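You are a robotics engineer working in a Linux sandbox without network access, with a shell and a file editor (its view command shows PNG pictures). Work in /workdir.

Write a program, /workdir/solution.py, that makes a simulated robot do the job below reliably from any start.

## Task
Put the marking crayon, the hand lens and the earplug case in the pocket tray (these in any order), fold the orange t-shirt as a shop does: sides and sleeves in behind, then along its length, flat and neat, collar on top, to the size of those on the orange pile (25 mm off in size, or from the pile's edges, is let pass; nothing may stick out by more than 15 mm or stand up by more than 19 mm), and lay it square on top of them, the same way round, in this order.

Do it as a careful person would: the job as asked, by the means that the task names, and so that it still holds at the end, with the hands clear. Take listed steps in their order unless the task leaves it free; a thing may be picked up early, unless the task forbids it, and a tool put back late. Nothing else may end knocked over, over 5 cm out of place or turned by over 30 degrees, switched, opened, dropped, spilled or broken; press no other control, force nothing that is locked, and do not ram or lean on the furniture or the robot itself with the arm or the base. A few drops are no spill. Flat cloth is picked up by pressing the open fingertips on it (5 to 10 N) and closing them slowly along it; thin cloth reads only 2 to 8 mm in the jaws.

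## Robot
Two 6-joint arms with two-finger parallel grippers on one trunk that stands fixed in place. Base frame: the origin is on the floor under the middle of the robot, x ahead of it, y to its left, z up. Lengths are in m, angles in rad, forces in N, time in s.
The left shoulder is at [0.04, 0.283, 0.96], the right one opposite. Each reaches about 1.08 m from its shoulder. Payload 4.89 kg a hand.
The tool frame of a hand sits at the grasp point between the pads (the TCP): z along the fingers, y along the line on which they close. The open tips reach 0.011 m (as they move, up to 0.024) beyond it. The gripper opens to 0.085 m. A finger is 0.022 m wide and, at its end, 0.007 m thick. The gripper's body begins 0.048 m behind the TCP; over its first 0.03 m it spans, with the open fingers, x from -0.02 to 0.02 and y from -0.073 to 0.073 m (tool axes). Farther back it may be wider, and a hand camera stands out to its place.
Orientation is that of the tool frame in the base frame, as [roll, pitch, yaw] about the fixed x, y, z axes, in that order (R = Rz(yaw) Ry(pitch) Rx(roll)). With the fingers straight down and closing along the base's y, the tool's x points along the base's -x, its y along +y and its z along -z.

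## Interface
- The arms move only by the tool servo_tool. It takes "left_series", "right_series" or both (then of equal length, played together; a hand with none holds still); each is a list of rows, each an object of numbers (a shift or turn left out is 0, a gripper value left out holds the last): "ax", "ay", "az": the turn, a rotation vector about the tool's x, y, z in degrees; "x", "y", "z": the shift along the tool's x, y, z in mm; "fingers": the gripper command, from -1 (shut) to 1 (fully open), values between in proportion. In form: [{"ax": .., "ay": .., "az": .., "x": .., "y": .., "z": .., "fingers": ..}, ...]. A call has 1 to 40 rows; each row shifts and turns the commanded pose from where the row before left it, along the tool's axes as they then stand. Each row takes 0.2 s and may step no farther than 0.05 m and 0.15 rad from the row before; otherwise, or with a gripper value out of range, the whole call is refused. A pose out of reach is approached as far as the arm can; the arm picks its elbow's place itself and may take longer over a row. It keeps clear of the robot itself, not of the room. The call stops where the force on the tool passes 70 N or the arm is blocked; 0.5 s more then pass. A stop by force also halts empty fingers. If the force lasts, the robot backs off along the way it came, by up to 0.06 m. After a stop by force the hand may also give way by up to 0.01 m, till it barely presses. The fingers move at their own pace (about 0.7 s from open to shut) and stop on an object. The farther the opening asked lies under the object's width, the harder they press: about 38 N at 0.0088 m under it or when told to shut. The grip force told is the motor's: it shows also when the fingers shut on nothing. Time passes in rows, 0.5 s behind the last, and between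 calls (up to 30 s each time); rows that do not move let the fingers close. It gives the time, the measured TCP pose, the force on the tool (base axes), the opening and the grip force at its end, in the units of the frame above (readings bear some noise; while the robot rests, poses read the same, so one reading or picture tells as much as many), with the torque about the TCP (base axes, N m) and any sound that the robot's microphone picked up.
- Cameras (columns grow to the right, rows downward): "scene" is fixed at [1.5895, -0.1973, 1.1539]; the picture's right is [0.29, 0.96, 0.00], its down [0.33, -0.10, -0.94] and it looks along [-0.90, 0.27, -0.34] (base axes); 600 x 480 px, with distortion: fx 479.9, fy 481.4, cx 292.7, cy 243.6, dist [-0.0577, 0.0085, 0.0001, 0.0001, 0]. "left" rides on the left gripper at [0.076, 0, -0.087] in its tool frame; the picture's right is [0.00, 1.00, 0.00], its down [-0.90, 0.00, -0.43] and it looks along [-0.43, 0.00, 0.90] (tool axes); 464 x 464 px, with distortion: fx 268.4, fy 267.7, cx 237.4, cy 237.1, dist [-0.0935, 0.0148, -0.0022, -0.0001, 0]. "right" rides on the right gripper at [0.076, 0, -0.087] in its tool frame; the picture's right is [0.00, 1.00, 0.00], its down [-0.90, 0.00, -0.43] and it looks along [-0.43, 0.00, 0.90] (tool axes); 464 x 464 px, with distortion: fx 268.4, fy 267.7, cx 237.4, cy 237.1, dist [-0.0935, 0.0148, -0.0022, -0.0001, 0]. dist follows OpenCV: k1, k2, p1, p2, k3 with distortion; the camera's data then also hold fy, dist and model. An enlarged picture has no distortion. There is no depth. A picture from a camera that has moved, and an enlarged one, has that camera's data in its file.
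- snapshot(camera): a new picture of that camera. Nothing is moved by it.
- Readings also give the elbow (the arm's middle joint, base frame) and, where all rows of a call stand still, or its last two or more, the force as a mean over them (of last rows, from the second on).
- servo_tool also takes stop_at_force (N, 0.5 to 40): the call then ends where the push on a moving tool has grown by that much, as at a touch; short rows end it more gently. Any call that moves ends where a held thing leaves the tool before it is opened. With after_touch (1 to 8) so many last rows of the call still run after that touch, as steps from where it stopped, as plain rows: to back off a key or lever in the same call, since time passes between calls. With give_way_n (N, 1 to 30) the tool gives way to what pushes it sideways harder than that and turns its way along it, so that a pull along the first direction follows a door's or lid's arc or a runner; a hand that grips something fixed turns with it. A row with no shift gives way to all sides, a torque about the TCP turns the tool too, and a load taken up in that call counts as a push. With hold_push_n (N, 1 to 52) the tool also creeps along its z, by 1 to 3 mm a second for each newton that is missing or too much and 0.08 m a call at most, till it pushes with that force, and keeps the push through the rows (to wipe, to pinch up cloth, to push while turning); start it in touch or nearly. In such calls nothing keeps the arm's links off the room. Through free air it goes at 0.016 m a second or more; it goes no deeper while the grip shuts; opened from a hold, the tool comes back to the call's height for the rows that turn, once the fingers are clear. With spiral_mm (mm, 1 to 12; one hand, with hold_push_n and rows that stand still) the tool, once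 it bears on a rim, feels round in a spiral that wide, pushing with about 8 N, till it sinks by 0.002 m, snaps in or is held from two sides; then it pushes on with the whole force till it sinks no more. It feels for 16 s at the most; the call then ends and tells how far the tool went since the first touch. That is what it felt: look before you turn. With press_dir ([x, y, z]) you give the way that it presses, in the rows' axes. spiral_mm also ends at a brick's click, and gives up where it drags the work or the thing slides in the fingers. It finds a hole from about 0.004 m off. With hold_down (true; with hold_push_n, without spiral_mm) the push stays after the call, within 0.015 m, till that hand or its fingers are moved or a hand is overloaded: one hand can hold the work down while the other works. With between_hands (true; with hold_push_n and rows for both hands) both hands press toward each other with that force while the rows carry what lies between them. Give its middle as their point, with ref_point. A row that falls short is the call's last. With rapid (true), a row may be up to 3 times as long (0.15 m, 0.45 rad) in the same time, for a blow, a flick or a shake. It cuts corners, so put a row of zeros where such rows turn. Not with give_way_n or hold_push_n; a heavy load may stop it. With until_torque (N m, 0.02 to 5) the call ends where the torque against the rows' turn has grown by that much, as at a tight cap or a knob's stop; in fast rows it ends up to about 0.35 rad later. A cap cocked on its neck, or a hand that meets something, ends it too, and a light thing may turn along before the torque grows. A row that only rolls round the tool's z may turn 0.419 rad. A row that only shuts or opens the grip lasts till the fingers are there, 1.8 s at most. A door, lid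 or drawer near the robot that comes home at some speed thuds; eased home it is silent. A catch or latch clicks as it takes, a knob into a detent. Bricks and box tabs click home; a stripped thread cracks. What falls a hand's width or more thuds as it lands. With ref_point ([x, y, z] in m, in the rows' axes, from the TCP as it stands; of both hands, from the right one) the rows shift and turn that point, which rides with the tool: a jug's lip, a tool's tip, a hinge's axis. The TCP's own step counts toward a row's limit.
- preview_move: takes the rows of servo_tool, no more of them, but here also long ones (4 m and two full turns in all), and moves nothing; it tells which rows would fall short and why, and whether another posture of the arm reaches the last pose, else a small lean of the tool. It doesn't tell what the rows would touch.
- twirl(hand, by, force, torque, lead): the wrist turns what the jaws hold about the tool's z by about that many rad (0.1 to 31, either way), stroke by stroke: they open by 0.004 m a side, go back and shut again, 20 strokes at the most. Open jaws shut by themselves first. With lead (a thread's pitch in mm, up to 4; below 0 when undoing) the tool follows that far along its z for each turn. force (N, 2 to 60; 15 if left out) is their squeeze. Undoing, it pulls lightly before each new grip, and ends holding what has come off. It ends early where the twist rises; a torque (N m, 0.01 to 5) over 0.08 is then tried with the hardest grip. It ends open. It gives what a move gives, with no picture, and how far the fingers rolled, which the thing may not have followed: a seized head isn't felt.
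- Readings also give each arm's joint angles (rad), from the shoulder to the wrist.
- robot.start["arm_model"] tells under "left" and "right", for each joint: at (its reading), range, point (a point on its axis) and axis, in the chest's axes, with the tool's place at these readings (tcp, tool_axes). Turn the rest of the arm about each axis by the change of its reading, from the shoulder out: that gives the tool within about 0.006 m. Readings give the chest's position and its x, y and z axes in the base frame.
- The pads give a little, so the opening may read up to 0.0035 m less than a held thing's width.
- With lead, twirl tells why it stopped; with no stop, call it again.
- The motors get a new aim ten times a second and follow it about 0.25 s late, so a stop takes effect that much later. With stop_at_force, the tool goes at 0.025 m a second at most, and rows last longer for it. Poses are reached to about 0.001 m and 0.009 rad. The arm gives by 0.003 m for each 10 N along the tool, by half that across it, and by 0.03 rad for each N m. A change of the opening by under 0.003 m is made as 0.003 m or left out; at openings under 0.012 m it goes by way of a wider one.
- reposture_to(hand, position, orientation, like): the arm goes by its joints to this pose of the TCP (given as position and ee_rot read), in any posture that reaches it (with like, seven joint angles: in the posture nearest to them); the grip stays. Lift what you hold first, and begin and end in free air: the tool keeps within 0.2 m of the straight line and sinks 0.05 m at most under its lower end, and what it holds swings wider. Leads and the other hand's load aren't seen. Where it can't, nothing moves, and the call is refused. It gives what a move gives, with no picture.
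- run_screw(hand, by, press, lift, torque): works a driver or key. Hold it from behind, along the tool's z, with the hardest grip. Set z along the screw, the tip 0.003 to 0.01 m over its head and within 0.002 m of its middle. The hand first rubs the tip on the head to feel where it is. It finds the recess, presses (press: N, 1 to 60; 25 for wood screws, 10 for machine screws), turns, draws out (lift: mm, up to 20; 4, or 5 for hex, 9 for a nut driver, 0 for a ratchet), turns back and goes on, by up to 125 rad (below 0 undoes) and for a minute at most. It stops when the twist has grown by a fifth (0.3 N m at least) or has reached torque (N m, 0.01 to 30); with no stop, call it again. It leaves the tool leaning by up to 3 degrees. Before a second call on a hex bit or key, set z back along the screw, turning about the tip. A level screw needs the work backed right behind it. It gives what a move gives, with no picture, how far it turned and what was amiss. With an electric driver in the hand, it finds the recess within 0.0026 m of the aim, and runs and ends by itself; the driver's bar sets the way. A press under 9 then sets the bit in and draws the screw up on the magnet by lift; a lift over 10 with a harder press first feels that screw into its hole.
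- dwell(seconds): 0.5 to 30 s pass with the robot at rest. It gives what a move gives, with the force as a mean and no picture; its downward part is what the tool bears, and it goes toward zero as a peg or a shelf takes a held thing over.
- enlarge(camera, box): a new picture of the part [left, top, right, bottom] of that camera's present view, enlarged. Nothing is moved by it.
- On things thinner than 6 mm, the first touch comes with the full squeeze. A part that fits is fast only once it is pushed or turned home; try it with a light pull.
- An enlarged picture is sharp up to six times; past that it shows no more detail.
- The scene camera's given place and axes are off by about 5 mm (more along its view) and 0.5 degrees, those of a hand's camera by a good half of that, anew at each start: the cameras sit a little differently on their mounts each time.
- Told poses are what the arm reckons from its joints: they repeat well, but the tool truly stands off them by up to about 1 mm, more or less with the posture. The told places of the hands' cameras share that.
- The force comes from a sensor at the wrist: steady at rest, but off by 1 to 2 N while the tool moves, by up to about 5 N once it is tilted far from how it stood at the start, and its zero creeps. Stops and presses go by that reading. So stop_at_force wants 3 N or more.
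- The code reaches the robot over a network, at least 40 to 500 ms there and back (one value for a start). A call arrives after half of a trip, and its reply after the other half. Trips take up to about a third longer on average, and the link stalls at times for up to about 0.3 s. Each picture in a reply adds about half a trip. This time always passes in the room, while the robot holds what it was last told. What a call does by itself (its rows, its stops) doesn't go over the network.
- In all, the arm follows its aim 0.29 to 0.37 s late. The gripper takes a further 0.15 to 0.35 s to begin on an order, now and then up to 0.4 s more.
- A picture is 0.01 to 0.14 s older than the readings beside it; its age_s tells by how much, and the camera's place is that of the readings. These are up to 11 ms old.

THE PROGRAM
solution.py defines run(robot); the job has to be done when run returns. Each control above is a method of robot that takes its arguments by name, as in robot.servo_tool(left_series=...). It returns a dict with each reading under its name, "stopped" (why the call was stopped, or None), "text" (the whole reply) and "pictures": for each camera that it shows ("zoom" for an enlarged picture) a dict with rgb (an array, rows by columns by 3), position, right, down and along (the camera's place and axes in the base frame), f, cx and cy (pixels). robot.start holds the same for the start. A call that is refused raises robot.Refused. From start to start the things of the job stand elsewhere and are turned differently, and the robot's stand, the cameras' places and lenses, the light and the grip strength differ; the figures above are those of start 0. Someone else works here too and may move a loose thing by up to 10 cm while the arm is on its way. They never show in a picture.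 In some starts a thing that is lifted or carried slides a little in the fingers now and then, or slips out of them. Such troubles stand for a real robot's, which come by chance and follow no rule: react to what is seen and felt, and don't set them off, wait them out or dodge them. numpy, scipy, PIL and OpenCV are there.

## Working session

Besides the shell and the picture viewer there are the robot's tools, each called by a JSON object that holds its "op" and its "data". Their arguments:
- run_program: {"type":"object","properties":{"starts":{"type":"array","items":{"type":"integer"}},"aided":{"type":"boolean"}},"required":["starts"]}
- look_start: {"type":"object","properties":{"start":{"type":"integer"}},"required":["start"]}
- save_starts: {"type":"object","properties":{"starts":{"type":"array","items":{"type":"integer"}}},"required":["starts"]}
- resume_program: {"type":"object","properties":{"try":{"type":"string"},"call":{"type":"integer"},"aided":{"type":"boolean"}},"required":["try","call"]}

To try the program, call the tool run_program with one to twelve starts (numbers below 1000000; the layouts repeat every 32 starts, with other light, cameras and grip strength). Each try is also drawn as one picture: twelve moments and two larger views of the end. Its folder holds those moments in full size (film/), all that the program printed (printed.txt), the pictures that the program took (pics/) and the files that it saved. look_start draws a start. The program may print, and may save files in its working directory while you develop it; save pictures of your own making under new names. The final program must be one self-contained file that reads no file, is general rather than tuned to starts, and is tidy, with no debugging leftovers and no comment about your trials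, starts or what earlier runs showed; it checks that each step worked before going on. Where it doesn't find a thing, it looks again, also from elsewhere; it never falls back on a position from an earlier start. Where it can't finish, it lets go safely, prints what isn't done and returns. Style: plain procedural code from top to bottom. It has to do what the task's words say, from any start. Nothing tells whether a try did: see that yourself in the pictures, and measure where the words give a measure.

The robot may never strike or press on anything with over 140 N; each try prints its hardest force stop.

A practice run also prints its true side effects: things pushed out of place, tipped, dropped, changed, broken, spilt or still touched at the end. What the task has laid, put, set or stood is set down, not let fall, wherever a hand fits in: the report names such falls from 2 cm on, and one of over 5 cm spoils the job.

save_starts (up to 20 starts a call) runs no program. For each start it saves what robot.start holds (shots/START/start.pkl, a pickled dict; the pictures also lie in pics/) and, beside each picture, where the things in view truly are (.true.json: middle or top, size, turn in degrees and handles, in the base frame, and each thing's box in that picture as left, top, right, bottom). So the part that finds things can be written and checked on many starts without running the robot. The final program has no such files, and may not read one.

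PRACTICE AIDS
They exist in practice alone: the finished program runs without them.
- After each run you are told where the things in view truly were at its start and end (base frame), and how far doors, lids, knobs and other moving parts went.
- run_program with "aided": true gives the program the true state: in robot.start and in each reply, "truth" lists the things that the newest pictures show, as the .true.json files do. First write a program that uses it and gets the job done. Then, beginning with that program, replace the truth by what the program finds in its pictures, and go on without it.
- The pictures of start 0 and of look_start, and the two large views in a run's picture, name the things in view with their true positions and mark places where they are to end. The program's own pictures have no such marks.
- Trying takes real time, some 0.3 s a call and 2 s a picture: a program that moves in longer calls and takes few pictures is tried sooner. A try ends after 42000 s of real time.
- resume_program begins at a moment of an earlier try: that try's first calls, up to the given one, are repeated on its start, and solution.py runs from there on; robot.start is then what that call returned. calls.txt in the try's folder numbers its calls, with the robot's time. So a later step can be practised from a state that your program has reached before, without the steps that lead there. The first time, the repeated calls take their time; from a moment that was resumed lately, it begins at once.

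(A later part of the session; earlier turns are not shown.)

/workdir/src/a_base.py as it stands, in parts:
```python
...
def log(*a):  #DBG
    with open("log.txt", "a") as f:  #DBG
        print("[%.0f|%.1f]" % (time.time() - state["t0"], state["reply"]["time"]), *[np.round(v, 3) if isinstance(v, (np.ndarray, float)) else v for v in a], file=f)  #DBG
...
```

```bash
cd /workdir && cut -c1-330 runs/012_start0/log.txt
```

```text
[0|0.0] 0 {'corner': (0, 0), 'cyaw': 0, 'drag': 0.0, 'turn': 0.265, 'twist': 0, 'gap': 0.04, 'down': False, 'skim': True}
[6|1.5] places 0.582 {'centre': array([0.78445239, 0.38105399]), 'length': 0.22661428833007813, 'width': 0.14248744201660157, 'heading': 14.931418418884277} {'centre': array([ 0.83503735, -0.54712732]), 'length': 0.3609330749511719, 'width': 0.286398681640625, 'heading': 6.892423629760742}
[12|3.5] items {'marking crayon': ([0.667, -0.337], 5), 'earplug case': ([0.817, -0.293], -13), 'hand lens': ([1.0, -0.253], -8)} ['marking crayon', 'earplug case', 'hand lens'] 0.15269604
[22|8.4] close left marking crayon {'centre': array([ 0.67559906, -0.33265826]), 'length': 0.09, 'width': 0.018, 'heading': 4.899093151092529} [ 0.653 -0.335  0.77   4.899 19.927  1.708]
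[35|15.0] picked l [ 0.653 -0.334  0.785] F[-0.1, -0.1, -1.6] g18.8/32 | r [ 0.5   -0.599  1.078] F[-0.1, -0.5, 0.4] g85.1/0
[47|19.3] tray check 0.0
[55|22.8] set down 0.774 l [0.718 0.387 0.774] F[1.1, -0.1, 0.8] g18.8/32 | r [ 0.5   -0.599  1.078] F[0.2, -0.1, -0.4] g85.1/0
[66|28.0] items {'marking crayon': ([0.726, 0.368], -75), 'earplug case': ([0.817, -0.293], -13), 'hand lens': ([1.0, -0.254], -12)} ['earplug case', 'hand lens'] 0.15238556
[77|33.8] close right earplug case {'centre': array([ 0.81811768, -0.29097754]), 'length': 0.055, 'width': 0.038, 'heading': -13.240516662597656} [  0.818  -0.291   0.766 -13.241   0.     -0.   ]
[88|40.4] picked l [0.499 0.6   1.079] F[0.5, 0.0, 0.2] g84.8/0 | r [ 0.818 -0.291  0.781] F[0.3, -0.2, 0.5] g38.1/34
[88|40.4] relay [ 0.632 -0.274] [  0.632  -0.274   0.766 -44.597   0.      0.   ]
[100|45.9] set down 0.766 l [0.5   0.6   1.079] F[0.6, 0.2, -0.5] g84.8/0 | r [ 0.632 -0.275  0.766] F[0.0, -0.3, 0.7] g38.1/34
[110|51.4] items {'marking crayon': ([0.726, 0.369], -75), 'earplug case': ([0.63, -0.282], -45), 'hand lens': ([1.0, -0.253], -8)} ['earplug case', 'hand lens'] 0.15748711
[118|56.4] close left earplug case None None
[124|59.1] items {'marking crayon': ([0.725, 0.369], -75), 'earplug case': ([0.631, -0.282], -45), 'hand lens': ([1.0, -0.255], -8)} ['earplug case', 'hand lens'] 0.17189446
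[131|64.3] close left earplug case None None
[137|67.6] items {'marking crayon': ([0.725, 0.367], -75), 'earplug case': ([0.63, -0.281], -45), 'hand lens': ([1.0, -0.254], -12)} ['earplug case', 'hand lens'] 0.14113697
[145|73.7] close left earplug case None None
[151|76.3] items {'marking crayon': ([0.725, 0.369], -75), 'earplug case': None, 'hand lens': ([1.01, -0.254], -12)} ['hand lens'] 0.14886579
[161|83.7] close right hand lens {'centre': array([ 1.00021331, -0.25048482]), 'heading': -12.0, 'length': 0.055, 'width': 0.025} [  0.996  -0.25    0.769 -12.      9.781  -2.079]
[169|89.9] picked l [0.502 0.6   1.082] F[0.1, 0.3, -0.6] g84.8/0 | r [ 0.996 -0.25   0.784] F[-1.2, -0.6, 0.3] g22.1/21
[169|89.9] relay [ 0.632 -0.274] [  0.629  -0.271   0.769 -44.597   7.121  -7.021]
[180|95.4] set down 0.769 l [0.502 0.6   1.082] F[0.1, 0.3, -0.4] g84.8/0 | r [ 0.629 -0.271  0.789] F[-0.1, -1.1, 2.3] g22.1/20
[189|100.8] items {'marking crayon': ([0.725, 0.368], -75), 'earplug case': None, 'hand lens': ([0.639, -0.287], -44)} ['hand lens'] 0.07534823
[196|105.9] close left hand lens {'centre': array([ 0.63889623, -0.2820077 ]), 'heading': -44.0, 'length': 0.055, 'width': 0.025} [  0.639  -0.282   0.767 -44.      0.     -0.   ]
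[203|110.9] picked l [ 0.639 -0.282  0.767] F[0.0, 0.0, 0.2] g38.1/38 | r [ 0.5   -0.6    1.081] F[0.2, -0.4, -0.4] g85.1/0
[212|115.6] items {'marking crayon': ([0.726, 0.366], -75), 'earplug case': None, 'hand lens': ([0.633, -0.291], -44)} ['hand lens'] 0.082490385
[220|121.2] close left hand lens {'centre': array([ 0.70530271, -0.21496917]), 'heading': -76.0, 'length': 0.055, 'width': 0.025} None
[225|123.7] items {'marking crayon': ([0.725, 0.369], -74), 'earplug case': None, 'hand lens': None} [] 0.069693394
[230|125.5] items {'marking crayon': ([0.725, 0.368], -74), 'earplug case': ([0.63, -0.282], -42), 'hand lens': ([0.629, -0.271], -44)} ['earplug case', 'hand lens'] 0.13342416
[236|129.8] close left earplug case None None
[242|132.1] items {'marking crayon': ([0.725, 0.368], -75), 'earplug case': None, 'hand lens': ([0.629, -0.285], -44)} ['hand lens'] 0.11626324
[251|137.5] close left hand lens {'centre': array([ 0.70330271, -0.21096917]), 'heading': -76.0, 'length': 0.055, 'width': 0.025} None
[258|140.2] items {'marking crayon': ([0.725, 0.368], -75), 'earplug case': None, 'hand lens': ([0.639, -0.287], -44)} ['hand lens'] 0.076369785
[267|145.8] close left hand lens {'centre': array([ 0.70330271, -0.21196917]), 'heading': -76.0, 'length': 0.055, 'width': 0.025} None
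[275|148.6] items {'marking crayon': ([0.726, 0.366], -74), 'earplug case': None, 'hand lens': ([0.632, -0.287], -48)} ['hand lens'] 0.08182872
[285|154.4] close left hand lens {'centre': array([ 0.70460666, -0.21349562]), 'heading': -72.0, 'length': 0.055, 'width': 0.025} None
[292|157.6] items {'marking crayon': ([0.726, 0.369], -75), 'earplug case': None, 'hand lens': None} [] 0.06615519
[299|160.4] items {'marking crayon': ([0.725, 0.369], -75), 'earplug case': ([0.63, -0.281], -42), 'hand lens': ([0.629, -0.271], -44)} ['earplug case', 'hand lens'] 0.12251806
[308|165.4] close left earplug case None None
[314|167.7] items {'marking crayon': ([0.726, 0.368], -75), 'earplug case': None, 'hand lens': ([0.629, -0.285], -44)} ['hand lens'] 0.117288396
[324|173.0] close left hand lens {'centre': array([ 0.70430271, -0.21296917]), 'heading': -76.0, 'length': 0.055, 'width': 0.025} None
[332|175.8] items {'marking crayon': ([0.725, 0.368], -75), 'earplug case': None, 'hand lens': ([0.639, -0.289], -44)} ['hand lens'] 0.07845283
[341|180.6] close left hand lens {'centre': array([ 0.63889623, -0.2810077 ]), 'heading': -44.0, 'length': 0.055, 'width': 0.025} [  0.639  -0.281   0.767 -44.      0.     -0.   ]
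[350|185.6] picked l [ 0.639 -0.282  0.768] F[0.6, 0.1, -0.1] g38.1/38 | r [ 0.501 -0.598  1.081] F[0.1, -0.2, -0.1] g85.1/0
[361|191.1] items {'marking crayon': ([0.726, 0.366], -75), 'earplug case': None, 'hand lens': ([0.633, -0.291], -44)} ['hand lens'] 0.07655084
[374|198.4] close left hand lens {'centre': array([ 0.70869104, -0.21819316]), 'heading': -68.0, 'length': 0.055, 'width': 0.025} None
[383|201.6] items {'marking crayon': ([0.726, 0.369], -74), 'earplug case': None, 'hand lens': None} [] 0.07040489
[390|204.3] items {'marking crayon': ([0.725, 0.368], -75), 'earplug case': ([0.629, -0.282], -42), 'hand lens': ([0.629, -0.271], -44)} ['earplug case', 'hand lens'] 0.13593295
[399|209.4] close left earplug case None None
[399|209.4] ITEMS FAIL not all of the small things could be put in the tray
[399|209.4] lack 0.072
[419|217.8] drawn l [0.499 0.6   1.081] F[0.6, 0.5, -0.3] g85.1/0 | r [ 0.838 -0.619  0.787] F[0.9, 4.3, 9.2] g86.0/2
[425|219.7] pile {'centre': array([ 0.83620728, -0.60354315]), 'length': 0.3609173889160156, 'width': 0.28027102661132813, 'heading': 5.355824947357178}
[439|225.5] drawn l [0.5  0.6  1.08] F[0.5, 0.5, -0.3] g85.1/0 | r [ 0.836 -0.618  0.787] F[-0.9, 4.3, 8.9] g85.7/1
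[446|228.3] pile {'centre': array([ 0.83826697, -0.61663678]), 'length': 0.3614168701171875, 'width': 0.2798818359375, 'heading': 4.864514350891113}
[455|231.1] H l [0.659 0.12  1.219] F[0.0, 0.7, -0.9] g85.1/0 | r [ 0.659 -0.28   1.222] F[-0.2, -0.9, 0.6] g85.1/0 [[0.799, 0.279, 0.742], [0.816, 0.214, 0.742], [0.855, 0.137, 0.773], [0.681, 0.019, 0.768]] [0.793, -0.131, 0.755] 0.807
[455|231.1] pinch [[ 0.811  0.261]
 [ 0.712 -0.13 ]] (-88.19811806961741, 91.80188193038259) {'left': array([  0.81149049,   0.26130038,   0.76592   , -88.19811807,
         0.        ,  -0.        ]), 'right': array([ 0.71196618, -0.1303903 ,  0.7819    , 91.80188193, -0.        ,
        0.        ])}
[476|235.8] down l [0.812 0.261 0.769] F[-1.1, 0.2, 7.3] g28.0/2 | r [ 0.712 -0.131  0.782] F[-0.1, -0.1, 0.4] g40.3/0
[633|240.0] held l [0.812 0.261 0.788] F[0.5, 0.1, -0.9] g4.5/5 | r [ 0.712 -0.131  0.804] F[0.0, -0.5, -0.5] g7.6/27
[849|244.5] STOP stopped in row 17 (left hand): the held thing left the tool; the commanded pose is now the measured one l [0.452 0.221 1.203] F[0.3, 0.2, -0.4] g0.0/12 | r [ 0.454 -0.282  1.203] F[0.7, 0.1, -1.6] g7.6/26
[849|244.5] FAIL Traceback (most recent call last):
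  File "solution.py", line 1056, in run
    spread_heap()
    ~~~~~~~~~~~^^
  File "solution.py", line 905, in spread_heap
    carry(hold, [stage(hold["stage"][:2], 0.16, hold["stage"][3]), stage((edge + 0.04, y), 0.49), stage((edge - 0.13, y), 0.44)], 0.048, 0.252)
    ~~~~~^^^^^^^^^^^^^^^^^^^^^^^^^^^^^^^^^^^^^^^^^^^^^^^^^^^^^^^^^^^^^^^^^^^^^^^^^^^^^^^^^^^^^^^^^^^^^^^^^^^^^^^^^^^^^^^^^^^^^^^^^^^^^^^^^^^^^^
  File "solution.py", line 782, in carry
    raise Trouble("the cloth slipped or the hands were stopped")
<run_path>.Trouble: the cloth slipped or the hands were stopped
 l [0.452 0.221 1.203] F[0.3, 0.2, -0.4] g0.0/12 | r [ 0.454 -0.282  1.203] F[0.7, 0.1, -1.6] g7.6/26
[854|244.5] X l [0.452 0.221 1.203] F[0.3, 0.2, -0.4] g0.0/12 | r [ 0.454 -0.282  1.203] F[0.7, 0.1, -1.6] g7.6/26 [[0.446, -0.318, 0.746], [0.361, -0.565, 0.675], [0.439, -0.483, 0.702], [0.431, -0.196, 1.089]] [0.483, -0.315, 0.996] 1.199
```

```bash
cd /workdir && for s in 33 66 101 135 169 202 235 268 301 334 367; do echo "== $s"; grep -a -E "STOP|SHORT|FAIL|Trouble|Error|UNREACH" runs/012_start$s/log.txt | cut -c1-260; done
```

```text
== 33
[413|220.5] ITEMS FAIL not all of the small things could be put in the tray
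[3092|372.6] SHORT left [ 6.1200e-01  3.5000e-02  8.2000e-01 -8.9528e+01  0.0000e+00  0.0000e+00] [  0.592   0.144   0.911 -71.567   0.295  -3.707] time: 372.6 left_position: [0.5914, 0.1483, 0.9093] left_ee_rot: [-3.126, 0.063, 1.893] left_wrist_force: [-1.3,
[3092|372.6] STOP the left hand fell short l [0.591 0.148 0.909] F[-1.3, 28.2, -5.1] g45.1/0 | r [0.613 0.056 0.938] F[1.6, -27.0, 4.9] g45.1/0
[3094|373.7] SHORT right [5.8300e-01 6.0000e-02 9.6600e-01 7.2888e+01 1.8900e+00 3.4950e+00] [6.0800e-01 6.4000e-02 9.3800e-01 7.3292e+01 2.0850e+00 1.0490e+00] time: 373.7 left_position: [0.5611, 0.1413, 0.9412] left_ee_rot: [-3.14, 0.016, 1.879] left_wrist_f
[3094|373.7] STOP the right hand fell short l [0.561 0.141 0.941] F[0.4, 5.3, -0.3] g45.1/0 | r [0.608 0.063 0.938] F[-0.4, -4.6, -0.5] g45.1/0
[3096|374.7] SHORT left [ 6.1200e-01  3.5000e-02  8.2000e-01 -8.9528e+01  0.0000e+00  0.0000e+00] [ 5.6100e-01  1.4100e-01  9.4000e-01 -7.2286e+01 -2.6000e-02 -9.7100e-01] time: 374.7 left_position: [0.5604, 0.1425, 0.9389] left_ee_rot: [-3.136, 0.016, 1.88] l
[3096|374.7] STOP the left hand fell short l [0.56  0.142 0.939] F[-1.1, 9.7, -4.6] g45.1/0 | r [0.609 0.068 0.932] F[1.7, -8.9, 4.8] g45.1/0
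[3097|375.7] SHORT right [5.7900e-01 6.9000e-02 9.6100e-01 7.5476e+01 1.4500e+00 1.5780e+00] [ 6.0300e-01  6.9000e-02  9.3600e-01  7.5372e+01  1.6310e+00 -1.1000e-02] time: 375.7 left_position: [0.5312, 0.1403, 0.971] left_ee_rot: [3.138, 0.003, 1.874] left_wr
[3097|375.7] STOP the right hand fell short l [0.531 0.14  0.971] F[0.3, 0.9, -1.0] g45.1/0 | r [0.602 0.069 0.936] F[0.0, 0.1, 0.1] g45.1/0
[3099|376.7] SHORT left [ 6.1200e-01  3.5000e-02  8.2000e-01 -8.9528e+01  0.0000e+00  0.0000e+00] [  0.539   0.132   0.962 -74.002   0.34   -0.439] time: 376.7 left_position: [0.5381, 0.1326, 0.9618] left_ee_rot: [3.138, 0.009, 1.85] left_wrist_force: [-2.9, 4
[3099|376.7] STOP the left hand fell short l [0.538 0.133 0.962] F[-2.9, 4.2, -0.9] g45.1/0 | r [0.604 0.073 0.928] F[2.8, -3.5, 1.0] g45.1/0
[3100|377.7] SHORT right [5.730e-01 7.400e-02 9.580e-01 7.709e+01 1.162e+00 5.570e-01] [5.9000e-01 7.4000e-02 9.4100e-01 7.6976e+01 1.7420e+00 9.0000e-03] time: 377.7 left_position: [0.5087, 0.1315, 0.9922] left_ee_rot: [3.138, 0.004, 1.85] left_wrist_force: [
[3100|377.7] STOP the right hand fell short l [0.509 0.132 0.992] F[0.0, 1.0, -0.4] g45.1/0 | r [0.59  0.074 0.941] F[0.3, 0.3, 0.2] g45.1/0
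[3100|377.7] FAIL Traceback (most recent call last):
    raise Trouble("the hands cannot get to their places")
<run_path>.Trouble: the hands cannot get to their places
== 66
[402|203.7] ITEMS FAIL not all of the small things could be put in the tray
[2943|349.0] SHORT left [ 6.0700e-01  7.5000e-02  8.2000e-01 -9.0582e+01  0.0000e+00  0.0000e+00] [  0.603   0.108   0.879 -85.476  -0.224  -3.409] time: 349.0 left_position: [0.6025, 0.1129, 0.8777] left_ee_rot: [-3.133, 0.059, 1.65] left_wrist_force: [-1.8, 
[2943|349.0] STOP the left hand fell short l [0.602 0.113 0.878] F[-1.8, 30.2, -6.5] g45.1/0 | r [0.61  0.017 0.888] F[1.2, -30.1, 6.1] g45.1/0
[2945|350.0] SHORT left [  0.573   0.108   0.909 -85.476  -0.224  -3.409] [ 5.9500e-01  1.0800e-01  8.8600e-01 -8.5586e+01  3.8000e-02 -3.9050e+00] time: 350.0 left_position: [0.5952, 0.1126, 0.8842] left_ee_rot: [-3.137, 0.068, 1.648] left_wrist_force: [-1.0,
[2945|350.0] STOP the left hand fell short l [0.595 0.113 0.884] F[-1.0, 28.9, -7.5] g45.1/0 | r [0.602 0.018 0.895] F[0.5, -28.7, 7.3] g45.1/0
[2947|350.6] STOP stopped in row 1 (left hand): the arm was blocked (hand on the other arm); the commanded pose is now the measured one l [0.595 0.112 0.884] F[0.6, 0.2, -1.0] g45.1/0 | r [0.603 0.019 0.894] F[-0.3, -0.3, 0.2] g45.1/0
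[2950|352.4] STOP stopped in row 2 (left hand): the arm was blocked (hand on the other arm); the commanded pose is now the measured one l [0.568 0.112 0.913] F[1.1, 0.2, 0.0] g45.1/0 | r [0.575 0.018 0.923] F[-0.3, -0.3, -0.2] g45.1/0
[2952|353.3] FAIL Traceback (most recent call last):
    raise Trouble("the hands cannot get to their places")
<run_path>.Trouble: the hands cannot get to their places
== 101
[2723|282.2] FAIL Traceback (most recent call last):
    raise Trouble("the pile cannot be made out")
<run_path>.Trouble: the pile cannot be made out
== 135
[572|244.1] STOP stopped in row 7 (right hand): the force on the tool passed its limit at 106 N (the readings are from after the stop); t l [0.502 0.601 1.081] F[-0.5, -0.2, 0.1] g85.3/0 | r [ 0.635 -0.228  0.802] F[0.4, -0.1, 1.4] g6.1/0
[596|248.1] STOP stopped in row 6 (right hand): the force on the tool passed its limit at 70 N (the readings are from after the stop); th l [0.502 0.601 1.081] F[-0.3, -0.1, -0.1] g85.3/0 | r [ 0.635 -0.23   0.802] F[0.3, -0.4, 0.9] g0.0/32
[678|254.2] ITEMS FAIL not all of the small things could be put in the tray
[1150|279.2] STOP stopped in row 17 (left hand): the held thing left the tool; the commanded pose is now the measured one l [0.455 0.125 1.203] F[-0.3, -0.6, 0.2] g0.0/1 | r [ 0.455 -0.38   1.202] F[-0.3, -0.8, -0.5] g6.1/40
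[1150|279.2] FAIL Traceback (most recent call last):
    raise Trouble("the cloth slipped or the hands were stopped")
<run_path>.Trouble: the cloth slipped or the hands were stopped
== 169
[403|215.1] STOP stopped in row 6 (right hand): the force on the tool passed its limit at 147 N (the readings are from after the stop); t l [0.499 0.6   1.077] F[0.3, 0.7, 0.0] g84.8/0 | r [ 0.629 -0.326  0.802] F[-0.2, -0.2, 0.8] g6.0/0
[553|280.0] ITEMS FAIL not all of the small things could be put in the tray
[1455|328.2] FAIL Traceback (most recent call last):
ValueError: matmul: Input operand 0 does not have enough dimensions (has 0, gufunc core with signature (n?,k),(k,m?)->(n?,m?) requires 1)
== 202
[603|174.9] STOP stopped in row 17 (left hand): the held thing left the tool; the commanded pose is now the measured one l [0.451 0.272 1.204] F[0.4, -0.5, 0.8] g0.0/26 | r [ 0.451 -0.234  1.203] F[-0.3, 0.7, -0.7] g8.0/22
[603|174.9] FAIL Traceback (most recent call last):
    raise Trouble("the cloth slipped or the hands were stopped")
<run_path>.Trouble: the cloth slipped or the hands were stopped
== 235
[516|270.6] ITEMS FAIL not all of the small things could be put in the tray
[1096|293.3] STOP stopped in row 6 (left hand): the held thing left the tool; the commanded pose is now the measured one l [0.463 0.201 0.989] F[-0.1, -0.1, 0.4] g0.0/33 | r [ 0.463 -0.309  0.988] F[-0.3, -0.2, -1.1] g7.4/27
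[1096|293.3] FAIL Traceback (most recent call last):
    raise Trouble("the cloth slipped or the hands were stopped")
<run_path>.Trouble: the cloth slipped or the hands were stopped
== 268
[2956|300.9] FAIL Traceback (most recent call last):
    raise Trouble("the pile cannot be made out")
<run_path>.Trouble: the pile cannot be made out
== 301
[374|189.7] ITEMS FAIL not all of the small things could be put in the tray
[2727|332.3] FAIL Traceback (most recent call last):
    raise Trouble("the pile cannot be made out")
<run_path>.Trouble: the pile cannot be made out
== 334
[2446|206.6] FAIL Traceback (most recent call last):
    raise Trouble("the pile cannot be made out")
<run_path>.Trouble: the pile cannot be made out
== 367
[427|219.4] ITEMS FAIL not all of the small things could be put in the tray
[2783|378.4] STOP stopped in row 1 (right hand): the held thing left the tool; the commanded pose is now the measured one l [0.501 0.6   1.08 ] F[-0.2, 0.7, 0.2] g30.0/0 | r [ 0.686 -0.423  0.768] F[-0.3, 0.1, 0.5] g85.3/0
[2811|388.7] STOP stopped in row 1 (right hand): the held thing left the tool; the commanded pose is now the measured one l [0.501 0.599 1.08 ] F[-0.3, 0.4, 0.7] g30.0/0 | r [ 0.658 -0.607  0.768] F[1.3, 0.2, -0.8] g85.3/0
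```

```bash
cd /workdir && cat dev/sheet.py dev/big.py; ls runs/012_start334 | tr '\n' ' '; for s in 33 66 101 169 268 301 334 367; do echo "== $s"; head -1 runs/012_start$s/log.txt; awk '/ lack /{f=1} f' runs/012_start$s/log.txt | grep -a -E "\] (held|down|hem|strip|packet|sides|A |B |D )" | sed -E 's/F\[[^]]*\]//g' | cut -c1-300; done
```

```text
"""python3 dev/sheet.py RUN out.png tag1,tag2,... [starts] [scale]: rows=starts, cols=tags (UPPER = ortho png, else scene pkl)"""
import sys,glob,pickle,cv2,numpy as np,os
run,out,tags=sys.argv[1:4]; tags=tags.split(',')
ds=sorted(glob.glob(f'/workdir/runs/{run}_start*'),key=lambda d:int(d.split('start')[-1]))
if len(sys.argv)>4 and sys.argv[4]!='all': ds=[f'/workdir/runs/{run}_start{s}' for s in sys.argv[4].split(',')]
H=int(sys.argv[5]) if len(sys.argv)>5 else 200
cols=int(sys.argv[6]) if len(sys.argv)>6 else len(tags)
W=int(H*1.45); cells=[]
for d in ds:
    for t in tags:
        im=np.zeros((H,W,3),np.uint8)
        if os.path.exists(f'{d}/{t}.png'):
            a=cv2.imread(f'{d}/{t}.png')
            if a.shape[:2]==(420,950):
                m=cv2.inRange(cv2.cvtColor(a,cv2.COLOR_BGR2HSV),(2,110,40),(17,255,255))>0
                a=a[40:360,(250 if t[0]!='E' else 30):(714 if t[0]!='E' else 494)]
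            im=cv2.resize(a,(W,H),interpolation=cv2.INTER_AREA)
        else:
            fs=sorted(glob.glob(f'{d}/p*_{t}_scene.pkl'))
            if fs:
                pic=pickle.load(open(fs[-1],'rb'))[0]
                q=np.array([0.78,-0.1,0.86])-pic['position']; z=q@pic['along']
                u,v=pic['cx']+pic['f']*(q@pic['right'])/z,pic['cy']+pic['f']*(q@pic['down'])/z
                hh=min(235,int(pic['f']*0.24/z)) if 'hang' not in t else min(235,int(pic['f']*0.36/z))
                if 'hang' in t: v-=hh*0.35
                a=cv2.getRectSubPix(np.ascontiguousarray(pic['rgb'][:,:,::-1]),(int(hh*2.9),2*hh),(float(u),float(v)))
                im=cv2.resize(a,(W,H),interpolation=cv2.INTER_AREA)
        cv2.putText(im,d.split('start')[-1]+' '+t,(3,13),0,0.45,(0,0,0),3); cv2.putText(im,d.split('start')[-1]+' '+t,(3,13),0,0.45,(0,255,255),1)
        cells.append(im)
while len(cells)%cols: cells.append(cells[0]*0)
cv2.imwrite(out,np.vstack([np.hstack(cells[i:i+cols]) for i in range(0,len(cells),cols)]))
"""python3 dev/big.py out.png cols run_start:tag ... gridded ortho of survey pngs with truth marks"""
import sys,glob,pickle,cv2,numpy as np
sys.path.insert(0,'/workdir/dev'); from view import *
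ims=[]
for a in sys.argv[3:]:
    d,t=a.split(':'); d='/workdir/runs/'+d.replace('_','_start')
    fs=[f for f in sorted(glob.glob(f'{d}/p*_{t}_*.pkl')) if 'scene' not in f]
    y0=-0.45 if t[0]!='E' else -0.9
    box=(0.54,1.2,y0,y0+0.8); res=0.0016; z=0.746 if t[0]!='E' else 0.79
    pics=[pickle.load(open(f,'rb')) for f in fs]
    o=[ortho(p[0],z,*box,res) for p in pics]
    im=o[-1].copy()
    if len(o)>1: im[:,250:]=o[-2][:,250:]
    im=grid(im,box[0],box[2],res); mark(im,pics[-1][1],box[0],box[2],res)
    cv2.putText(im,a,(200,im.shape[0]-8),0,0.6,(0,255,255),2); ims.append(im)
c=int(sys.argv[2])
while len(ims)%c: ims.append(ims[0]*0)
cv2.imwrite(sys.argv[1],np.vstack([np.hstack(ims[i:i+c]) for i in range(0,len(ims),c)]))
A.png B.png D.png H.png calls.txt film film.png log.txt p001__left.pkl p002__right.pkl p003_I_left.pkl p004_I_right.pkl p005_I_left.pkl p006_I_left.pkl p007_I_left.pkl p008_I_right.pkl p009_I_left.pkl p010_I_left.pkl p011_I_left.pkl p012_I_right.pkl p013_I_left.pkl p014_I_left.pkl p015_I_left.pkl p016_I_right.pkl p017_I_right.pkl p018_H_left.pkl p019_H_right.pkl p020_H_scene.pkl p021_Ahang_scene.pkl p022_A_left.pkl p023_A_right.pkl p024_A_scene.pkl p025_Bhang_scene.pkl p026_Bmid_scene.pkl p027_Blaid_scene.pkl p028_B_left.pkl p029_B_right.pkl p030_B_scene.pkl p031_Dlift_scene.pkl p032_Dhang_scene.pkl p033_Dover_scene.pkl p034_Dlaid_scene.pkl p035_D_left.pkl p036_D_right.pkl p037_D_scene.pkl p038_P_right.pkl p039_P_right.pkl p040_P_right.pkl p041_P_right.pkl p042_P_right.pkl p043_X_scene.pkl pics printed.txt solution.py == 33
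[0|0.0] 1 {'corner': (0.004, -0.004), 'cyaw': 0, 'drag': 0.0, 'turn': 0.265, 'twist': -30, 'gap': 0.04, 'down': False, 'skim': False}
[479|241.0] down l [0.855 0.313 0.768]  g28.3/1 | r [ 0.734 -0.075  0.783]  g40.3/0
[713|245.9] held l [0.855 0.313 0.788]  g3.1/44 | r [ 0.734 -0.075  0.804]  g7.9/43
[1356|263.9] A l [0.66 0.19 1.22]  g85.2/0 | r [ 0.66  -0.208  1.22 ]  g85.2/0 [[0.976, 0.301, 0.743], [0.596, 0.245, 0.753], [0.557, -0.275, 0.676], [0.968, -0.053, 0.771]] [0.81, -0.208, 0.742] 0.782
[1356|263.9] hem 92.862 0.221 -0.697
[1457|271.3] down l [0.686 0.239 0.763]  g49.9/4 | r [ 0.713 -0.301  0.767]  g38.9/1
[1654|279.8] held l [0.686 0.239 0.78 ]  g2.9/43 | r [ 0.712 -0.3    0.785]  g3.1/44
[2135|301.3] B l [0.659 0.191 1.22 ]  g85.2/0 | r [ 0.66  -0.208  1.22 ]  g85.2/0 [[0.787, 0.344, 0.742], [0.677, 0.339, 0.742], [0.772, -0.193, 0.749], [0.645, -0.163, 0.741]] [0.757, -0.241, 0.758] 0.787
[2135|301.3] sides [[5, 3, 0, 0, -1, -3, -6, -6, -4, -5, -5, -6, -4, -4, -3, -1, 0, 0, 0, 1, 2, 4, 4, 3, 3, 4, 2, 1, 1], [3, 3, 5, 4, 2, 1, 1, 1, 0, 0, -1, -1, 0, 0, 0, -1, 0, 0, 0, -1, -1, 0, 0, -2, -1, -3, -4, -4, -4]]
[2135|301.3] strip {'centre': array([0.72677973, 0.01916582]), 'heading': np.float64(91.2210605278253), 'length': np.float64(0.6548389164430993), 'width': np.float64(0.2618907126457365), 'stray': np.float64(0.00566126491706731)}
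[2181|306.7] down l [0.827 0.05  0.767]  g40.3/1 | r [0.618 0.045 0.769]  g40.3/0
[2434|315.2] held l [0.827 0.05  0.783]  g1.9/44 | r [0.619 0.045 0.79 ]  g5.3/7
[2841|337.3] D l [0.659 0.19  1.22 ]  g84.7/0 | r [ 0.659 -0.209  1.219]  g85.2/0 [[0.902, 0.258, 0.742], [0.851, -0.11, 0.742], [0.893, -0.004, 0.744], [0.923, 0.138, 0.741]] [0.957, 0.033, 0.747] 0.794
[2841|337.3] packet {'centre': array([0.79281654, 0.07225781]), 'heading': np.float64(0.4716052327053788), 'length': np.float64(0.38658004802373647), 'width': np.float64(-0.007173625555533698), 'stray': np.float64(0.20281890302706757)}
== 66
[0|0.0] 2 {'corner': (0, 0), 'cyaw': -35, 'drag': 0.0, 'turn': 0.265, 'twist': 0, 'gap': 0.055, 'down': False, 'skim': True}
[458|221.7] down l [0.936 0.264 0.768]  g28.3/0 | r [ 0.764 -0.1    0.783]  g40.3/0
[714|227.6] held l [0.936 0.265 0.787]  g4.5/7 | r [ 0.765 -0.1    0.803]  g7.6/25
[1319|246.2] A l [0.66  0.179 1.219]  g85.1/0 | r [ 0.66  -0.217  1.221]  g85.1/0 [[0.963, 0.293, 0.743], [0.567, 0.267, 0.727], [0.549, -0.267, 0.64], [0.961, -0.069, 0.766]] [0.792, -0.197, 0.742] 0.777
[1319|246.2] hem 92.574 0.242 -0.66
[1372|251.7] down l [0.65  0.255 0.765]  g40.9/2 | r [ 0.674 -0.273  0.767]  g40.0/0
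[1585|259.3] held l [0.65  0.255 0.782]  g3.9/4 | r [ 0.673 -0.273  0.786]  g4.5/36
[2035|281.3] B l [0.66  0.181 1.218]  g84.8/0 | r [ 0.661 -0.219  1.219]  g85.1/0 [[0.769, 0.321, 0.742], [0.685, 0.316, 0.742], [0.771, -0.219, 0.746], [0.65, -0.192, 0.741]] [0.734, -0.172, 0.75] 0.785
[2035|281.3] sides [[4, 2, 0, 0, -2, -2, 0, 0, 0, 0, -4, -4, -4, -4, -2, -2, -2, -2, -2, 0, 0, 0, 0, 0, 0, 2, 6], [10, 10, 10, 10, 10, 10, 10, 10, 10, 10, 6, 0, 0, 0, 0, 0, 0, 0, 0, 0, 0, 0, 0, 0, 0, 0, 0]]
[2035|281.3] strip {'centre': array([0.734, 0.025]), 'heading': np.float64(90.0), 'length': np.float64(0.6100000000000005), 'width': np.float64(0.26800000000000024), 'stray': np.float64(0.010000000000000009)}
[2090|287.3] down l [0.838 0.075 0.764]  g55.7/2 | r [0.626 0.076 0.766]  g55.7/1
[2248|291.9] held l [0.838 0.075 0.78 ]  g6.4/26 | r [0.626 0.076 0.786]  g6.4/20
[2686|312.6] D l [0.66  0.182 1.22 ]  g85.1/0 | r [ 0.659 -0.218  1.22 ]  g85.1/0 [[0.825, 0.121, 0.749], [0.803, -0.118, 0.75], [0.93, -0.027, 0.741], [0.915, 0.115, 0.741]] [0.996, 0.071, 0.742] 0.779
[2686|312.6] packet {'centre': array([0.80252311, 0.05230683]), 'heading': np.float64(-0.5816031226205709), 'length': np.float64(0.41575068419423533), 'width': np.float64(0.10515028974241418), 'stray': np.float64(0.14436658718233072)}
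== 101
[0|0.0] 3 {'corner': (0, 0), 'cyaw': 0, 'drag': 0.06, 'turn': 0.265, 'twist': -30, 'gap': 0.055, 'down': True, 'skim': True}
[263|127.7] down l [0.831 0.547 0.769]  g28.4/1 | r [0.726 0.158 0.782]  g40.4/0
[488|136.2] held l [0.831 0.548 0.787]  g3.2/22 | r [0.726 0.159 0.803]  g9.6/21
[1152|154.5] A l [0.66  0.462 1.221]  g85.3/0 | r [0.659 0.062 1.22 ]  g85.3/0 [[0.963, 0.59, 0.753], [0.588, 0.528, 0.753], [0.553, 0.01, 0.678], [0.951, 0.236, 0.769]] [0.815, 0.071, 0.742] 0.778
[1152|154.5] hem 95.711 0.475 -0.719
[1220|161.0] down l [0.671 0.528 0.764]  g40.8/1 | r [ 0.726 -0.024  0.766]  g40.4/1
[1454|168.9] held l [0.67  0.528 0.782]  g4.4/3 | r [ 0.725 -0.024  0.783]  g2.7/22
[1836|193.8] B l [0.66  0.462 1.22 ]  g85.3/0 | r [0.661 0.06  1.219]  g85.3/0 [[0.813, 0.601, 0.742], [0.666, 0.607, 0.742], [0.786, 0.084, 0.745], [0.683, 0.099, 0.741]] [0.745, -0.011, 0.742] 0.785
[1836|193.8] sides [[5, 3, 0, 0, 0, 0, -1, -1, -3, -3, -3, -2, -2, -2, -2, -2, -3, -1, -1, 1, 4, 4, 4, 4, 2, 1, 3, 3, 5, 5], [-6, -2, 0, 1, 1, 1, 1, 1, 1, 0, 0, 0, 0, 1, 1, 1, 1, 1, 0, 0, 0, 0, -1, -1, -1, -1, -1, -2, -2, -2]]
[1836|193.8] strip {'centre': array([0.73954829, 0.27235061]), 'heading': np.float64(90.61716532220848), 'length': np.float64(0.6858345356653923), 'width': np.float64(0.2727436038996104), 'stray': np.float64(0.005961954758572308)}
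[1906|200.8] down l [0.846 0.286 0.764]  g56.0/1 | r [0.63  0.285 0.766]  g56.0/2
[2120|206.1] held l [0.846 0.287 0.781]  g4.8/3 | r [0.631 0.284 0.783]  g4.8/22
[2575|226.0] D l [0.66  0.463 1.22 ]  g85.3/0 | r [0.66  0.062 1.22 ]  g85.3/0 [[0.552, 0.196, 0.724], [0.57, -0.143, 0.747], [0.595, 0.006, 0.75], [0.595, 0.096, 0.745]] [0.562, 0.062, 0.708] 0.779
[2575|226.0] packet {'centre': array([0.70989924, 0.06056706]), 'heading': np.float64(2.5003502878892903), 'length': np.float64(0.32188915846733157), 'width': np.float64(0.6438404251677563), 'stray': np.float64(-0.11930588286781119)}
[2630|245.6] down l [0.842 0.356 0.762]  g45.2/0 | r [ 0.867 -0.223  0.762]  g45.2/0
[2638|250.0] held l [0.841 0.357 0.783]  g0.0/18 | r [ 0.867 -0.222  0.782]  g0.0/18
== 169
[0|0.0] 5 {'corner': (0, 0), 'cyaw': -35, 'drag': 0.06, 'turn': 0.265, 'twist': -30, 'gap': 0.04, 'down': False, 'skim': False}
[631|304.2] down l [0.859 0.248 0.769]  g28.3/0 | r [ 0.75  -0.132  0.783]  g40.0/0
[881|309.1] held l [0.859 0.249 0.788]  g2.9/44 | r [ 0.75  -0.132  0.804]  g8.3/31
[1455|328.2] A l [0.659 0.128 1.219]  g85.3/0 | r [ 0.661 -0.273  1.22 ]  g85.3/0 [[0.996, 0.142, 0.747], [0.624, 0.193, 0.749], [0.551, -0.319, 0.665], [0.948, -0.142, 0.762]] [0.811, -0.26, 0.742] 0.782
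== 268
[0|0.0] 8 {'corner': (0, 0), 'cyaw': -35, 'drag': 0.0, 'turn': 0.295, 'twist': 0, 'gap': 0.04, 'down': False, 'skim': True}
[489|174.8] down l [0.832 0.246 0.769]  g28.4/1 | r [ 0.724 -0.138  0.782]  g40.0/0
[787|181.2] held l [0.832 0.246 0.788]  g3.2/45 | r [ 0.724 -0.138  0.802]  g8.3/45
[1411|200.4] A l [0.66  0.132 1.217]  g85.3/0 | r [ 0.659 -0.268  1.219]  g85.3/0 [[0.973, 0.252, 0.742], [0.588, 0.183, 0.751], [0.561, -0.333, 0.667], [0.947, -0.122, 0.76]] [0.803, -0.281, 0.742] 0.773
[1411|200.4] hem 95.194 0.134 -0.684
[1465|207.5] down l [0.671 0.18  0.765]  g40.7/0 | r [ 0.72  -0.369  0.767]  g40.0/0
[1653|215.5] held l [0.671 0.18  0.784]  g3.2/45 | r [ 0.72  -0.369  0.787]  g3.6/12
[2133|238.2] B l [0.66  0.133 1.221]  g85.0/0 | r [ 0.66  -0.266  1.221]  g85.3/0 [[0.789, 0.285, 0.742], [0.645, 0.27, 0.742], [0.722, -0.252, 0.744], [0.655, -0.226, 0.741]] [0.708, -0.305, 0.742] 0.789
[2133|238.2] sides [[5, 5, 4, 2, 2, 1, -1, -2, -2, -4, -7, -7, -4, -2, 0, 1, 1, 1, 2, 0, -1, -1, -2, 0, 0, 1, 1, 3, 4], [-4, -1, -1, -1, -2, -2, -2, -1, -1, -2, 0, 1, 5, 5, 4, 6, 6, 5, 5, 4, 4, 2, 1, 1, 0, 0, 0, -1, -1]]
[2133|238.2] strip {'centre': array([ 0.7074659 , -0.03973121]), 'heading': np.float64(91.14353055387092), 'length': np.float64(0.6528202911744858), 'width': np.float64(0.27762532026952), 'stray': np.float64(0.007128090283112565)}
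[2185|245.1] down l [ 0.816 -0.009  0.77 ]  g39.6/0 | r [ 0.591 -0.012  0.769]  g40.7/1
[2448|253.7] held l [ 0.815 -0.008  0.789]  g3.6/6 | r [ 0.592 -0.013  0.79 ]  g4.3/12
[2846|276.6] D l [0.661 0.133 1.22 ]  g85.3/0 | r [ 0.66  -0.267  1.22 ]  g85.3/0 [[0.862, 0.263, 0.743], [0.824, -0.096, 0.745], [0.903, -0.015, 0.741], [0.893, 0.211, 0.741]] [0.966, 0.063, 0.743] 0.796
[2846|276.6] packet {'centre': array([0.79220513, 0.07311505]), 'heading': np.float64(-1.6467086845746763), 'length': np.float64(0.38044138843566866), 'width': np.float64(0.15399477552404817), 'stray': np.float64(0.12773909776646514)}
== 301
[0|0.0] 9 {'corner': (0, 0), 'cyaw': 0, 'drag': 0.06, 'turn': 0.295, 'twist': -30, 'gap': 0.04, 'down': False, 'skim': False}
[455|216.1] down l [0.83  0.264 0.769]  g28.0/0 | r [ 0.724 -0.122  0.783]  g39.6/0
[619|220.8] held l [0.83  0.264 0.787]  g3.2/40 | r [ 0.725 -0.122  0.803]  g7.2/28
[1237|238.7] A l [0.664 0.125 1.219]  g85.2/0 | r [ 0.661 -0.275  1.22 ]  g85.2/0 [[0.986, 0.187, 0.745], [0.597, 0.21, 0.748], [0.551, -0.321, 0.655], [0.964, -0.13, 0.758]] [0.811, -0.251, 0.742] 0.776
[1237|238.7] hem 87.138 0.241 -0.702
[1302|245.3] down l [0.712 0.19  0.765]  g40.8/2 | r [ 0.685 -0.34   0.766]  g40.4/1
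[1523|253.0] held l [0.712 0.189 0.781]  g4.4/4 | r [ 0.685 -0.339  0.784]  g4.0/6
[1892|275.1] B l [0.66  0.126 1.22 ]  g85.2/0 | r [ 0.66  -0.273  1.22 ]  g85.2/0 [[0.851, 0.291, 0.742], [0.67, 0.268, 0.741], [0.732, -0.273, 0.744], [0.675, -0.221, 0.741]] [0.739, -0.301, 0.742] 0.785
[1892|275.1] sides [[9, 7, 6, 4, 3, 3, 3, 2, 2, 2, 3, -3, -3, -2, 0, 0, 1, 1, -1, -2, -2, -1, -1, -1, -2, -4, -6, -7, -7], [-3, -3, -2, -2, -4, -3, -3, -3, -2, -2, -1, -1, -1, 0, 0, 0, 1, 1, 1, 2, 4, 5, 7, 7, 8, 6, 6, 4, 3]]
[1892|275.1] strip {'centre': array([ 0.72869077, -0.03101322]), 'heading': np.float64(88.95871736013456), 'length': np.float64(0.6662534735287784), 'width': np.float64(0.30238627541934726), 'stray': np.float64(0.008909301225046296)}
[1964|280.9] down l [ 0.851 -0.011  0.767]  g40.8/1 | r [ 0.6   -0.006  0.771]  g40.8/0
[2222|288.5] held l [ 0.85  -0.011  0.784]  g3.6/4 | r [ 0.6   -0.006  0.793]  g2.8/40
[2640|309.6] D l [0.658 0.126 1.22 ]  g84.8/0 | r [ 0.66  -0.273  1.221]  g85.2/0 [[0.855, 0.248, 0.742], [0.829, -0.084, 0.746], [0.86, -0.081, 0.741], [0.862, 0.171, 0.741]] [0.978, 0.085, 0.742] 0.786
[2640|309.6] packet {'centre': array([0.79942703, 0.03914574]), 'heading': np.float64(3.522065193887407), 'length': np.float64(0.39281479124432217), 'width': np.float64(0.16379787426500647), 'stray': np.float64(0.15391916063640254)}
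== 334
[0|0.0] 10 {'corner': (0.004, -0.004), 'cyaw': 0, 'drag': 0.06, 'turn': 0.295, 'twist': 0, 'gap': 0.055, 'down': False, 'skim': True}
[192|98.7] down l [0.806 0.356 0.767]  g28.5/0 | r [ 0.71  -0.038  0.782]  g40.3/0
[347|104.5] held l [0.806 0.357 0.788]  g2.3/22 | r [ 0.71  -0.038  0.804]  g9.5/22
[892|121.6] A l [0.66  0.251 1.217]  g84.7/0 | r [ 0.66  -0.149  1.219]  g85.1/0 [[0.992, 0.325, 0.742], [0.613, 0.294, 0.753], [0.56, -0.214, 0.681], [0.967, -0.003, 0.772]] [0.818, -0.167, 0.742] 0.781
[892|121.6] hem 90.818 0.293 -0.721
[959|127.7] down l [0.718 0.287 0.764]  g40.3/1 | r [ 0.724 -0.255  0.767]  g39.9/0
[1256|135.2] held l [0.717 0.287 0.782]  g4.2/3 | r [ 0.724 -0.255  0.786]  g4.2/22
[1645|155.4] B l [0.66  0.249 1.221]  g84.7/0 | r [ 0.66  -0.151  1.221]  g85.1/0 [[0.839, 0.406, 0.742], [0.664, 0.392, 0.741], [0.735, -0.143, 0.741], [0.705, -0.103, 0.741]] [0.71, -0.153, 0.751] 0.783
[1645|155.4] sides [[9, 7, 7, 7, 4, 4, 2, 2, 2, 2, 2, 2, 2, 0, 0, -2, -2, -2, -4, -4, -2, -2, -2, -2, -1, -1, -1, -1], [0, 0, 0, 0, -2, -2, -2, -2, -2, -2, 0, 0, -1, -1, -1, -1, 1, 1, 3, 3, 5, 5, 5, 7, 7, 7, 7, 5]]
[1645|155.4] strip {'centre': array([0.72875323, 0.08971148]), 'heading': np.float64(90.14469726141733), 'length': np.float64(0.6360636333044323), 'width': np.float64(0.3106556260772927), 'stray': np.float64(0.008681843543934309)}
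[1680|160.5] down l [0.854 0.128 0.763]  g55.1/1 | r [0.599 0.127 0.766]  g55.5/1
[1805|165.3] held l [0.854 0.129 0.782]  g6.8/22 | r [0.6   0.127 0.786]  g6.8/17
[2350|185.8] D l [0.658 0.25  1.221]  g85.1/0 | r [ 0.659 -0.151  1.219]  g85.1/0 [[0.838, 0.263, 0.744], [0.807, -0.099, 0.747], [0.914, -0.06, 0.741], [0.861, 0.145, 0.741]] [0.953, 0.026, 0.742] 0.781
[2351|185.8] packet {'centre': array([0.7976814, 0.0917088]), 'heading': np.float64(-5.6549662370101075), 'length': np.float64(0.4031647050546956), 'width': np.float64(0.2685833689362858), 'stray': np.float64(0.10906602945939531)}
== 367
[0|0.0] 11 {'corner': (0, 0), 'cyaw': -35, 'drag': 0.06, 'turn': 0.295, 'twist': -30, 'gap': 0.055, 'down': True, 'skim': True}
[496|240.6] down l [0.831 0.273 0.768]  g28.3/0 | r [ 0.747 -0.126  0.783]  g40.3/0
[721|246.0] held l [0.83  0.273 0.788]  g3.2/34 | r [ 0.746 -0.126  0.803]  g6.1/34
[1308|264.9] A l [0.66  0.113 1.218]  g84.8/0 | r [ 0.66  -0.288  1.217]  g85.3/0 [[0.981, 0.125, 0.755], [0.615, 0.125, 0.742], [0.576, -0.298, 0.705], [0.914, -0.167, 0.758]] [0.813, -0.293, 0.742] 0.781
[1308|264.9] hem 92.291 0.126 -0.696
[1364|272.0] down l [0.691 0.135 0.765]  g40.7/1 | r [ 0.712 -0.379  0.766]  g40.7/2
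[1577|279.8] held l [0.691 0.135 0.782]  g2.7/34 | r [ 0.712 -0.379  0.783]  g4.0/7
[1982|302.1] B l [0.66  0.115 1.22 ]  g85.3/0 | r [ 0.659 -0.287  1.221]  g85.3/0 [[0.846, 0.265, 0.742], [0.64, 0.259, 0.749], [0.762, -0.28, 0.773], [0.719, -0.175, 0.741]] [0.737, -0.367, 0.742] 0.79
[1982|302.1] sides [[10, 6, 4, 4, 4, 5, 5, 3, 0, -2, -4, -6, 0, 1, 1, 1, 3, 2, 0, 0, -2, -5, -7, -7, -7, -6, -6, -4, -6, -8], [-4, -1, -1, -1, -1, -1, -2, -4, -4, -4, -8, -7, 1, -1, 0, 0, 0, 0, 0, 1, 3, 5, 6, 6, 6, 8, 8, 8, 9, 9]]
[1982|302.1] strip {'centre': array([ 0.73099147, -0.05032138]), 'heading': np.float64(90.68174741979033), 'length': np.float64(0.6734278382899), 'width': np.float64(0.292717033867004), 'stray': np.float64(0.010402004123509445)}
[2056|308.1] down l [ 0.847 -0.03   0.765]  g55.6/1 | r [ 0.61  -0.033  0.765]  g55.2/0
[2249|314.3] held l [ 0.847 -0.029  0.783]  g5.7/34 | r [ 0.61  -0.033  0.787]  g3.6/34
[2644|334.3] D l [0.66  0.114 1.218]  g85.3/0 | r [ 0.663 -0.285  1.221]  g85.3/0 [[0.588, 0.234, 0.773], [0.58, -0.089, 0.757], [0.595, 0.0, 0.763], [0.609, 0.166, 0.75]] [0.553, 0.115, 0.706] 0.792
[2644|334.3] packet {'centre': array([0.71700434, 0.07190369]), 'heading': np.float64(-1.6701610398494324), 'length': np.float64(0.33520833090691393), 'width': np.float64(0.605983773303452), 'stray': np.float64(-0.09388208519982057)}
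[2700|356.1] down l [0.876 0.339 0.766]  g46.0/2 | r [ 0.861 -0.204  0.763]  g45.1/0
[2729|360.6] held l [0.876 0.339 0.785]  g2.7/30 | r [ 0.861 -0.204  0.785]  g0.0/28
```

```bash
cd /workdir && cat > dev/sheet.py <<'E'
"""python3 dev/sheet.py RUN out.png tag1,tag2,... [starts] [H] [cols]: rows=starts, cols=tags (png = ortho, else scene pkl)"""
import sys,glob,pickle,cv2,numpy as np,os
run,out,tags=sys.argv[1:4]; tags=tags.split(',')
ds=sorted(glob.glob(f'/workdir/runs/{run}_start*'),key=lambda d:int(d.split('start')[-1]))
if len(sys.argv)>4 and sys.argv[4]!='all': ds=[f'/workdir/runs/{run}_start{s}' for s in sys.argv[4].split(',')]
H=int(sys.argv[5]) if len(sys.argv)>5 else 200
cols=int(sys.argv[6]) if len(sys.argv)>6 else len(tags)
W=int(H*1.4); cells=[]
for d in ds:
    yt=0.38
    try:
        import re
        l=[l for l in open(d+'/log.txt') if ' places ' in l][0]
        yt=float(re.findall(r'array\(\[\s*([-\d.]+),\s*([-\d.]+)',l)[0][1])
    except Exception: pass
    for t in tags:
        im=np.zeros((H,W,3),np.uint8)
        if os.path.exists(f'{d}/{t}.png'):
            a=cv2.imread(f'{d}/{t}.png')
            if a.shape[:2]==(380,950):
                yc=yt-0.42
                if t[0] in 'EF':
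                    m=cv2.inRange(cv2.cvtColor(a,cv2.COLOR_BGR2HSV),(2,110,40),(17,255,255))>0
                    if m.any(): yc=np.median(np.nonzero(m)[1])*0.002-1.0
                c=int(np.clip((yc+1.0)/0.002,217,950-217))
                a=a[25:335,c-217:c+217]
            im=cv2.resize(a,(W,H),interpolation=cv2.INTER_AREA if H<310 else cv2.INTER_CUBIC)
        else:
            fs=sorted(glob.glob(f'{d}/p*_{t}_scene.pkl'))
            if fs:
                pic=pickle.load(open(fs[-1],'rb'))[0]
                q=np.array([0.75,yt-0.4,0.88])-pic['position']; z=q@pic['along']
                u,v=pic['cx']+pic['f']*(q@pic['right'])/z,pic['cy']+pic['f']*(q@pic['down'])/z
                big=any(k in t for k in ('hang','lift','over'))
                hh=min(235,int(pic['f']*(0.36 if big else 0.27)/z))
                if big: v-=hh*0.3
                a=cv2.getRectSubPix(np.ascontiguousarray(pic['rgb'][:,:,::-1]),(int(hh*2.8),2*hh),(float(u),float(v)))
                im=cv2.resize(a,(W,H),interpolation=cv2.INTER_AREA if H<2*hh else cv2.INTER_CUBIC)
        cv2.putText(im,d.split('start')[-1]+' '+t,(3,13),0,0.45,(0,0,0),3); cv2.putText(im,d.split('start')[-1]+' '+t,(3,13),0,0.45,(0,255,255),1)
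        cells.append(im)
while len(cells)%cols: cells.append(cells[0]*0)
cv2.imwrite(out,np.vstack([np.hstack(cells[i:i+cols]) for i in range(0,len(cells),cols)]))
E
python3 dev/sheet.py 012 tmp/a.png Ahang,A,Bhang,Bmid,B 33,66,101,169,268,301,334,367 220
```

```text
(no output)
```

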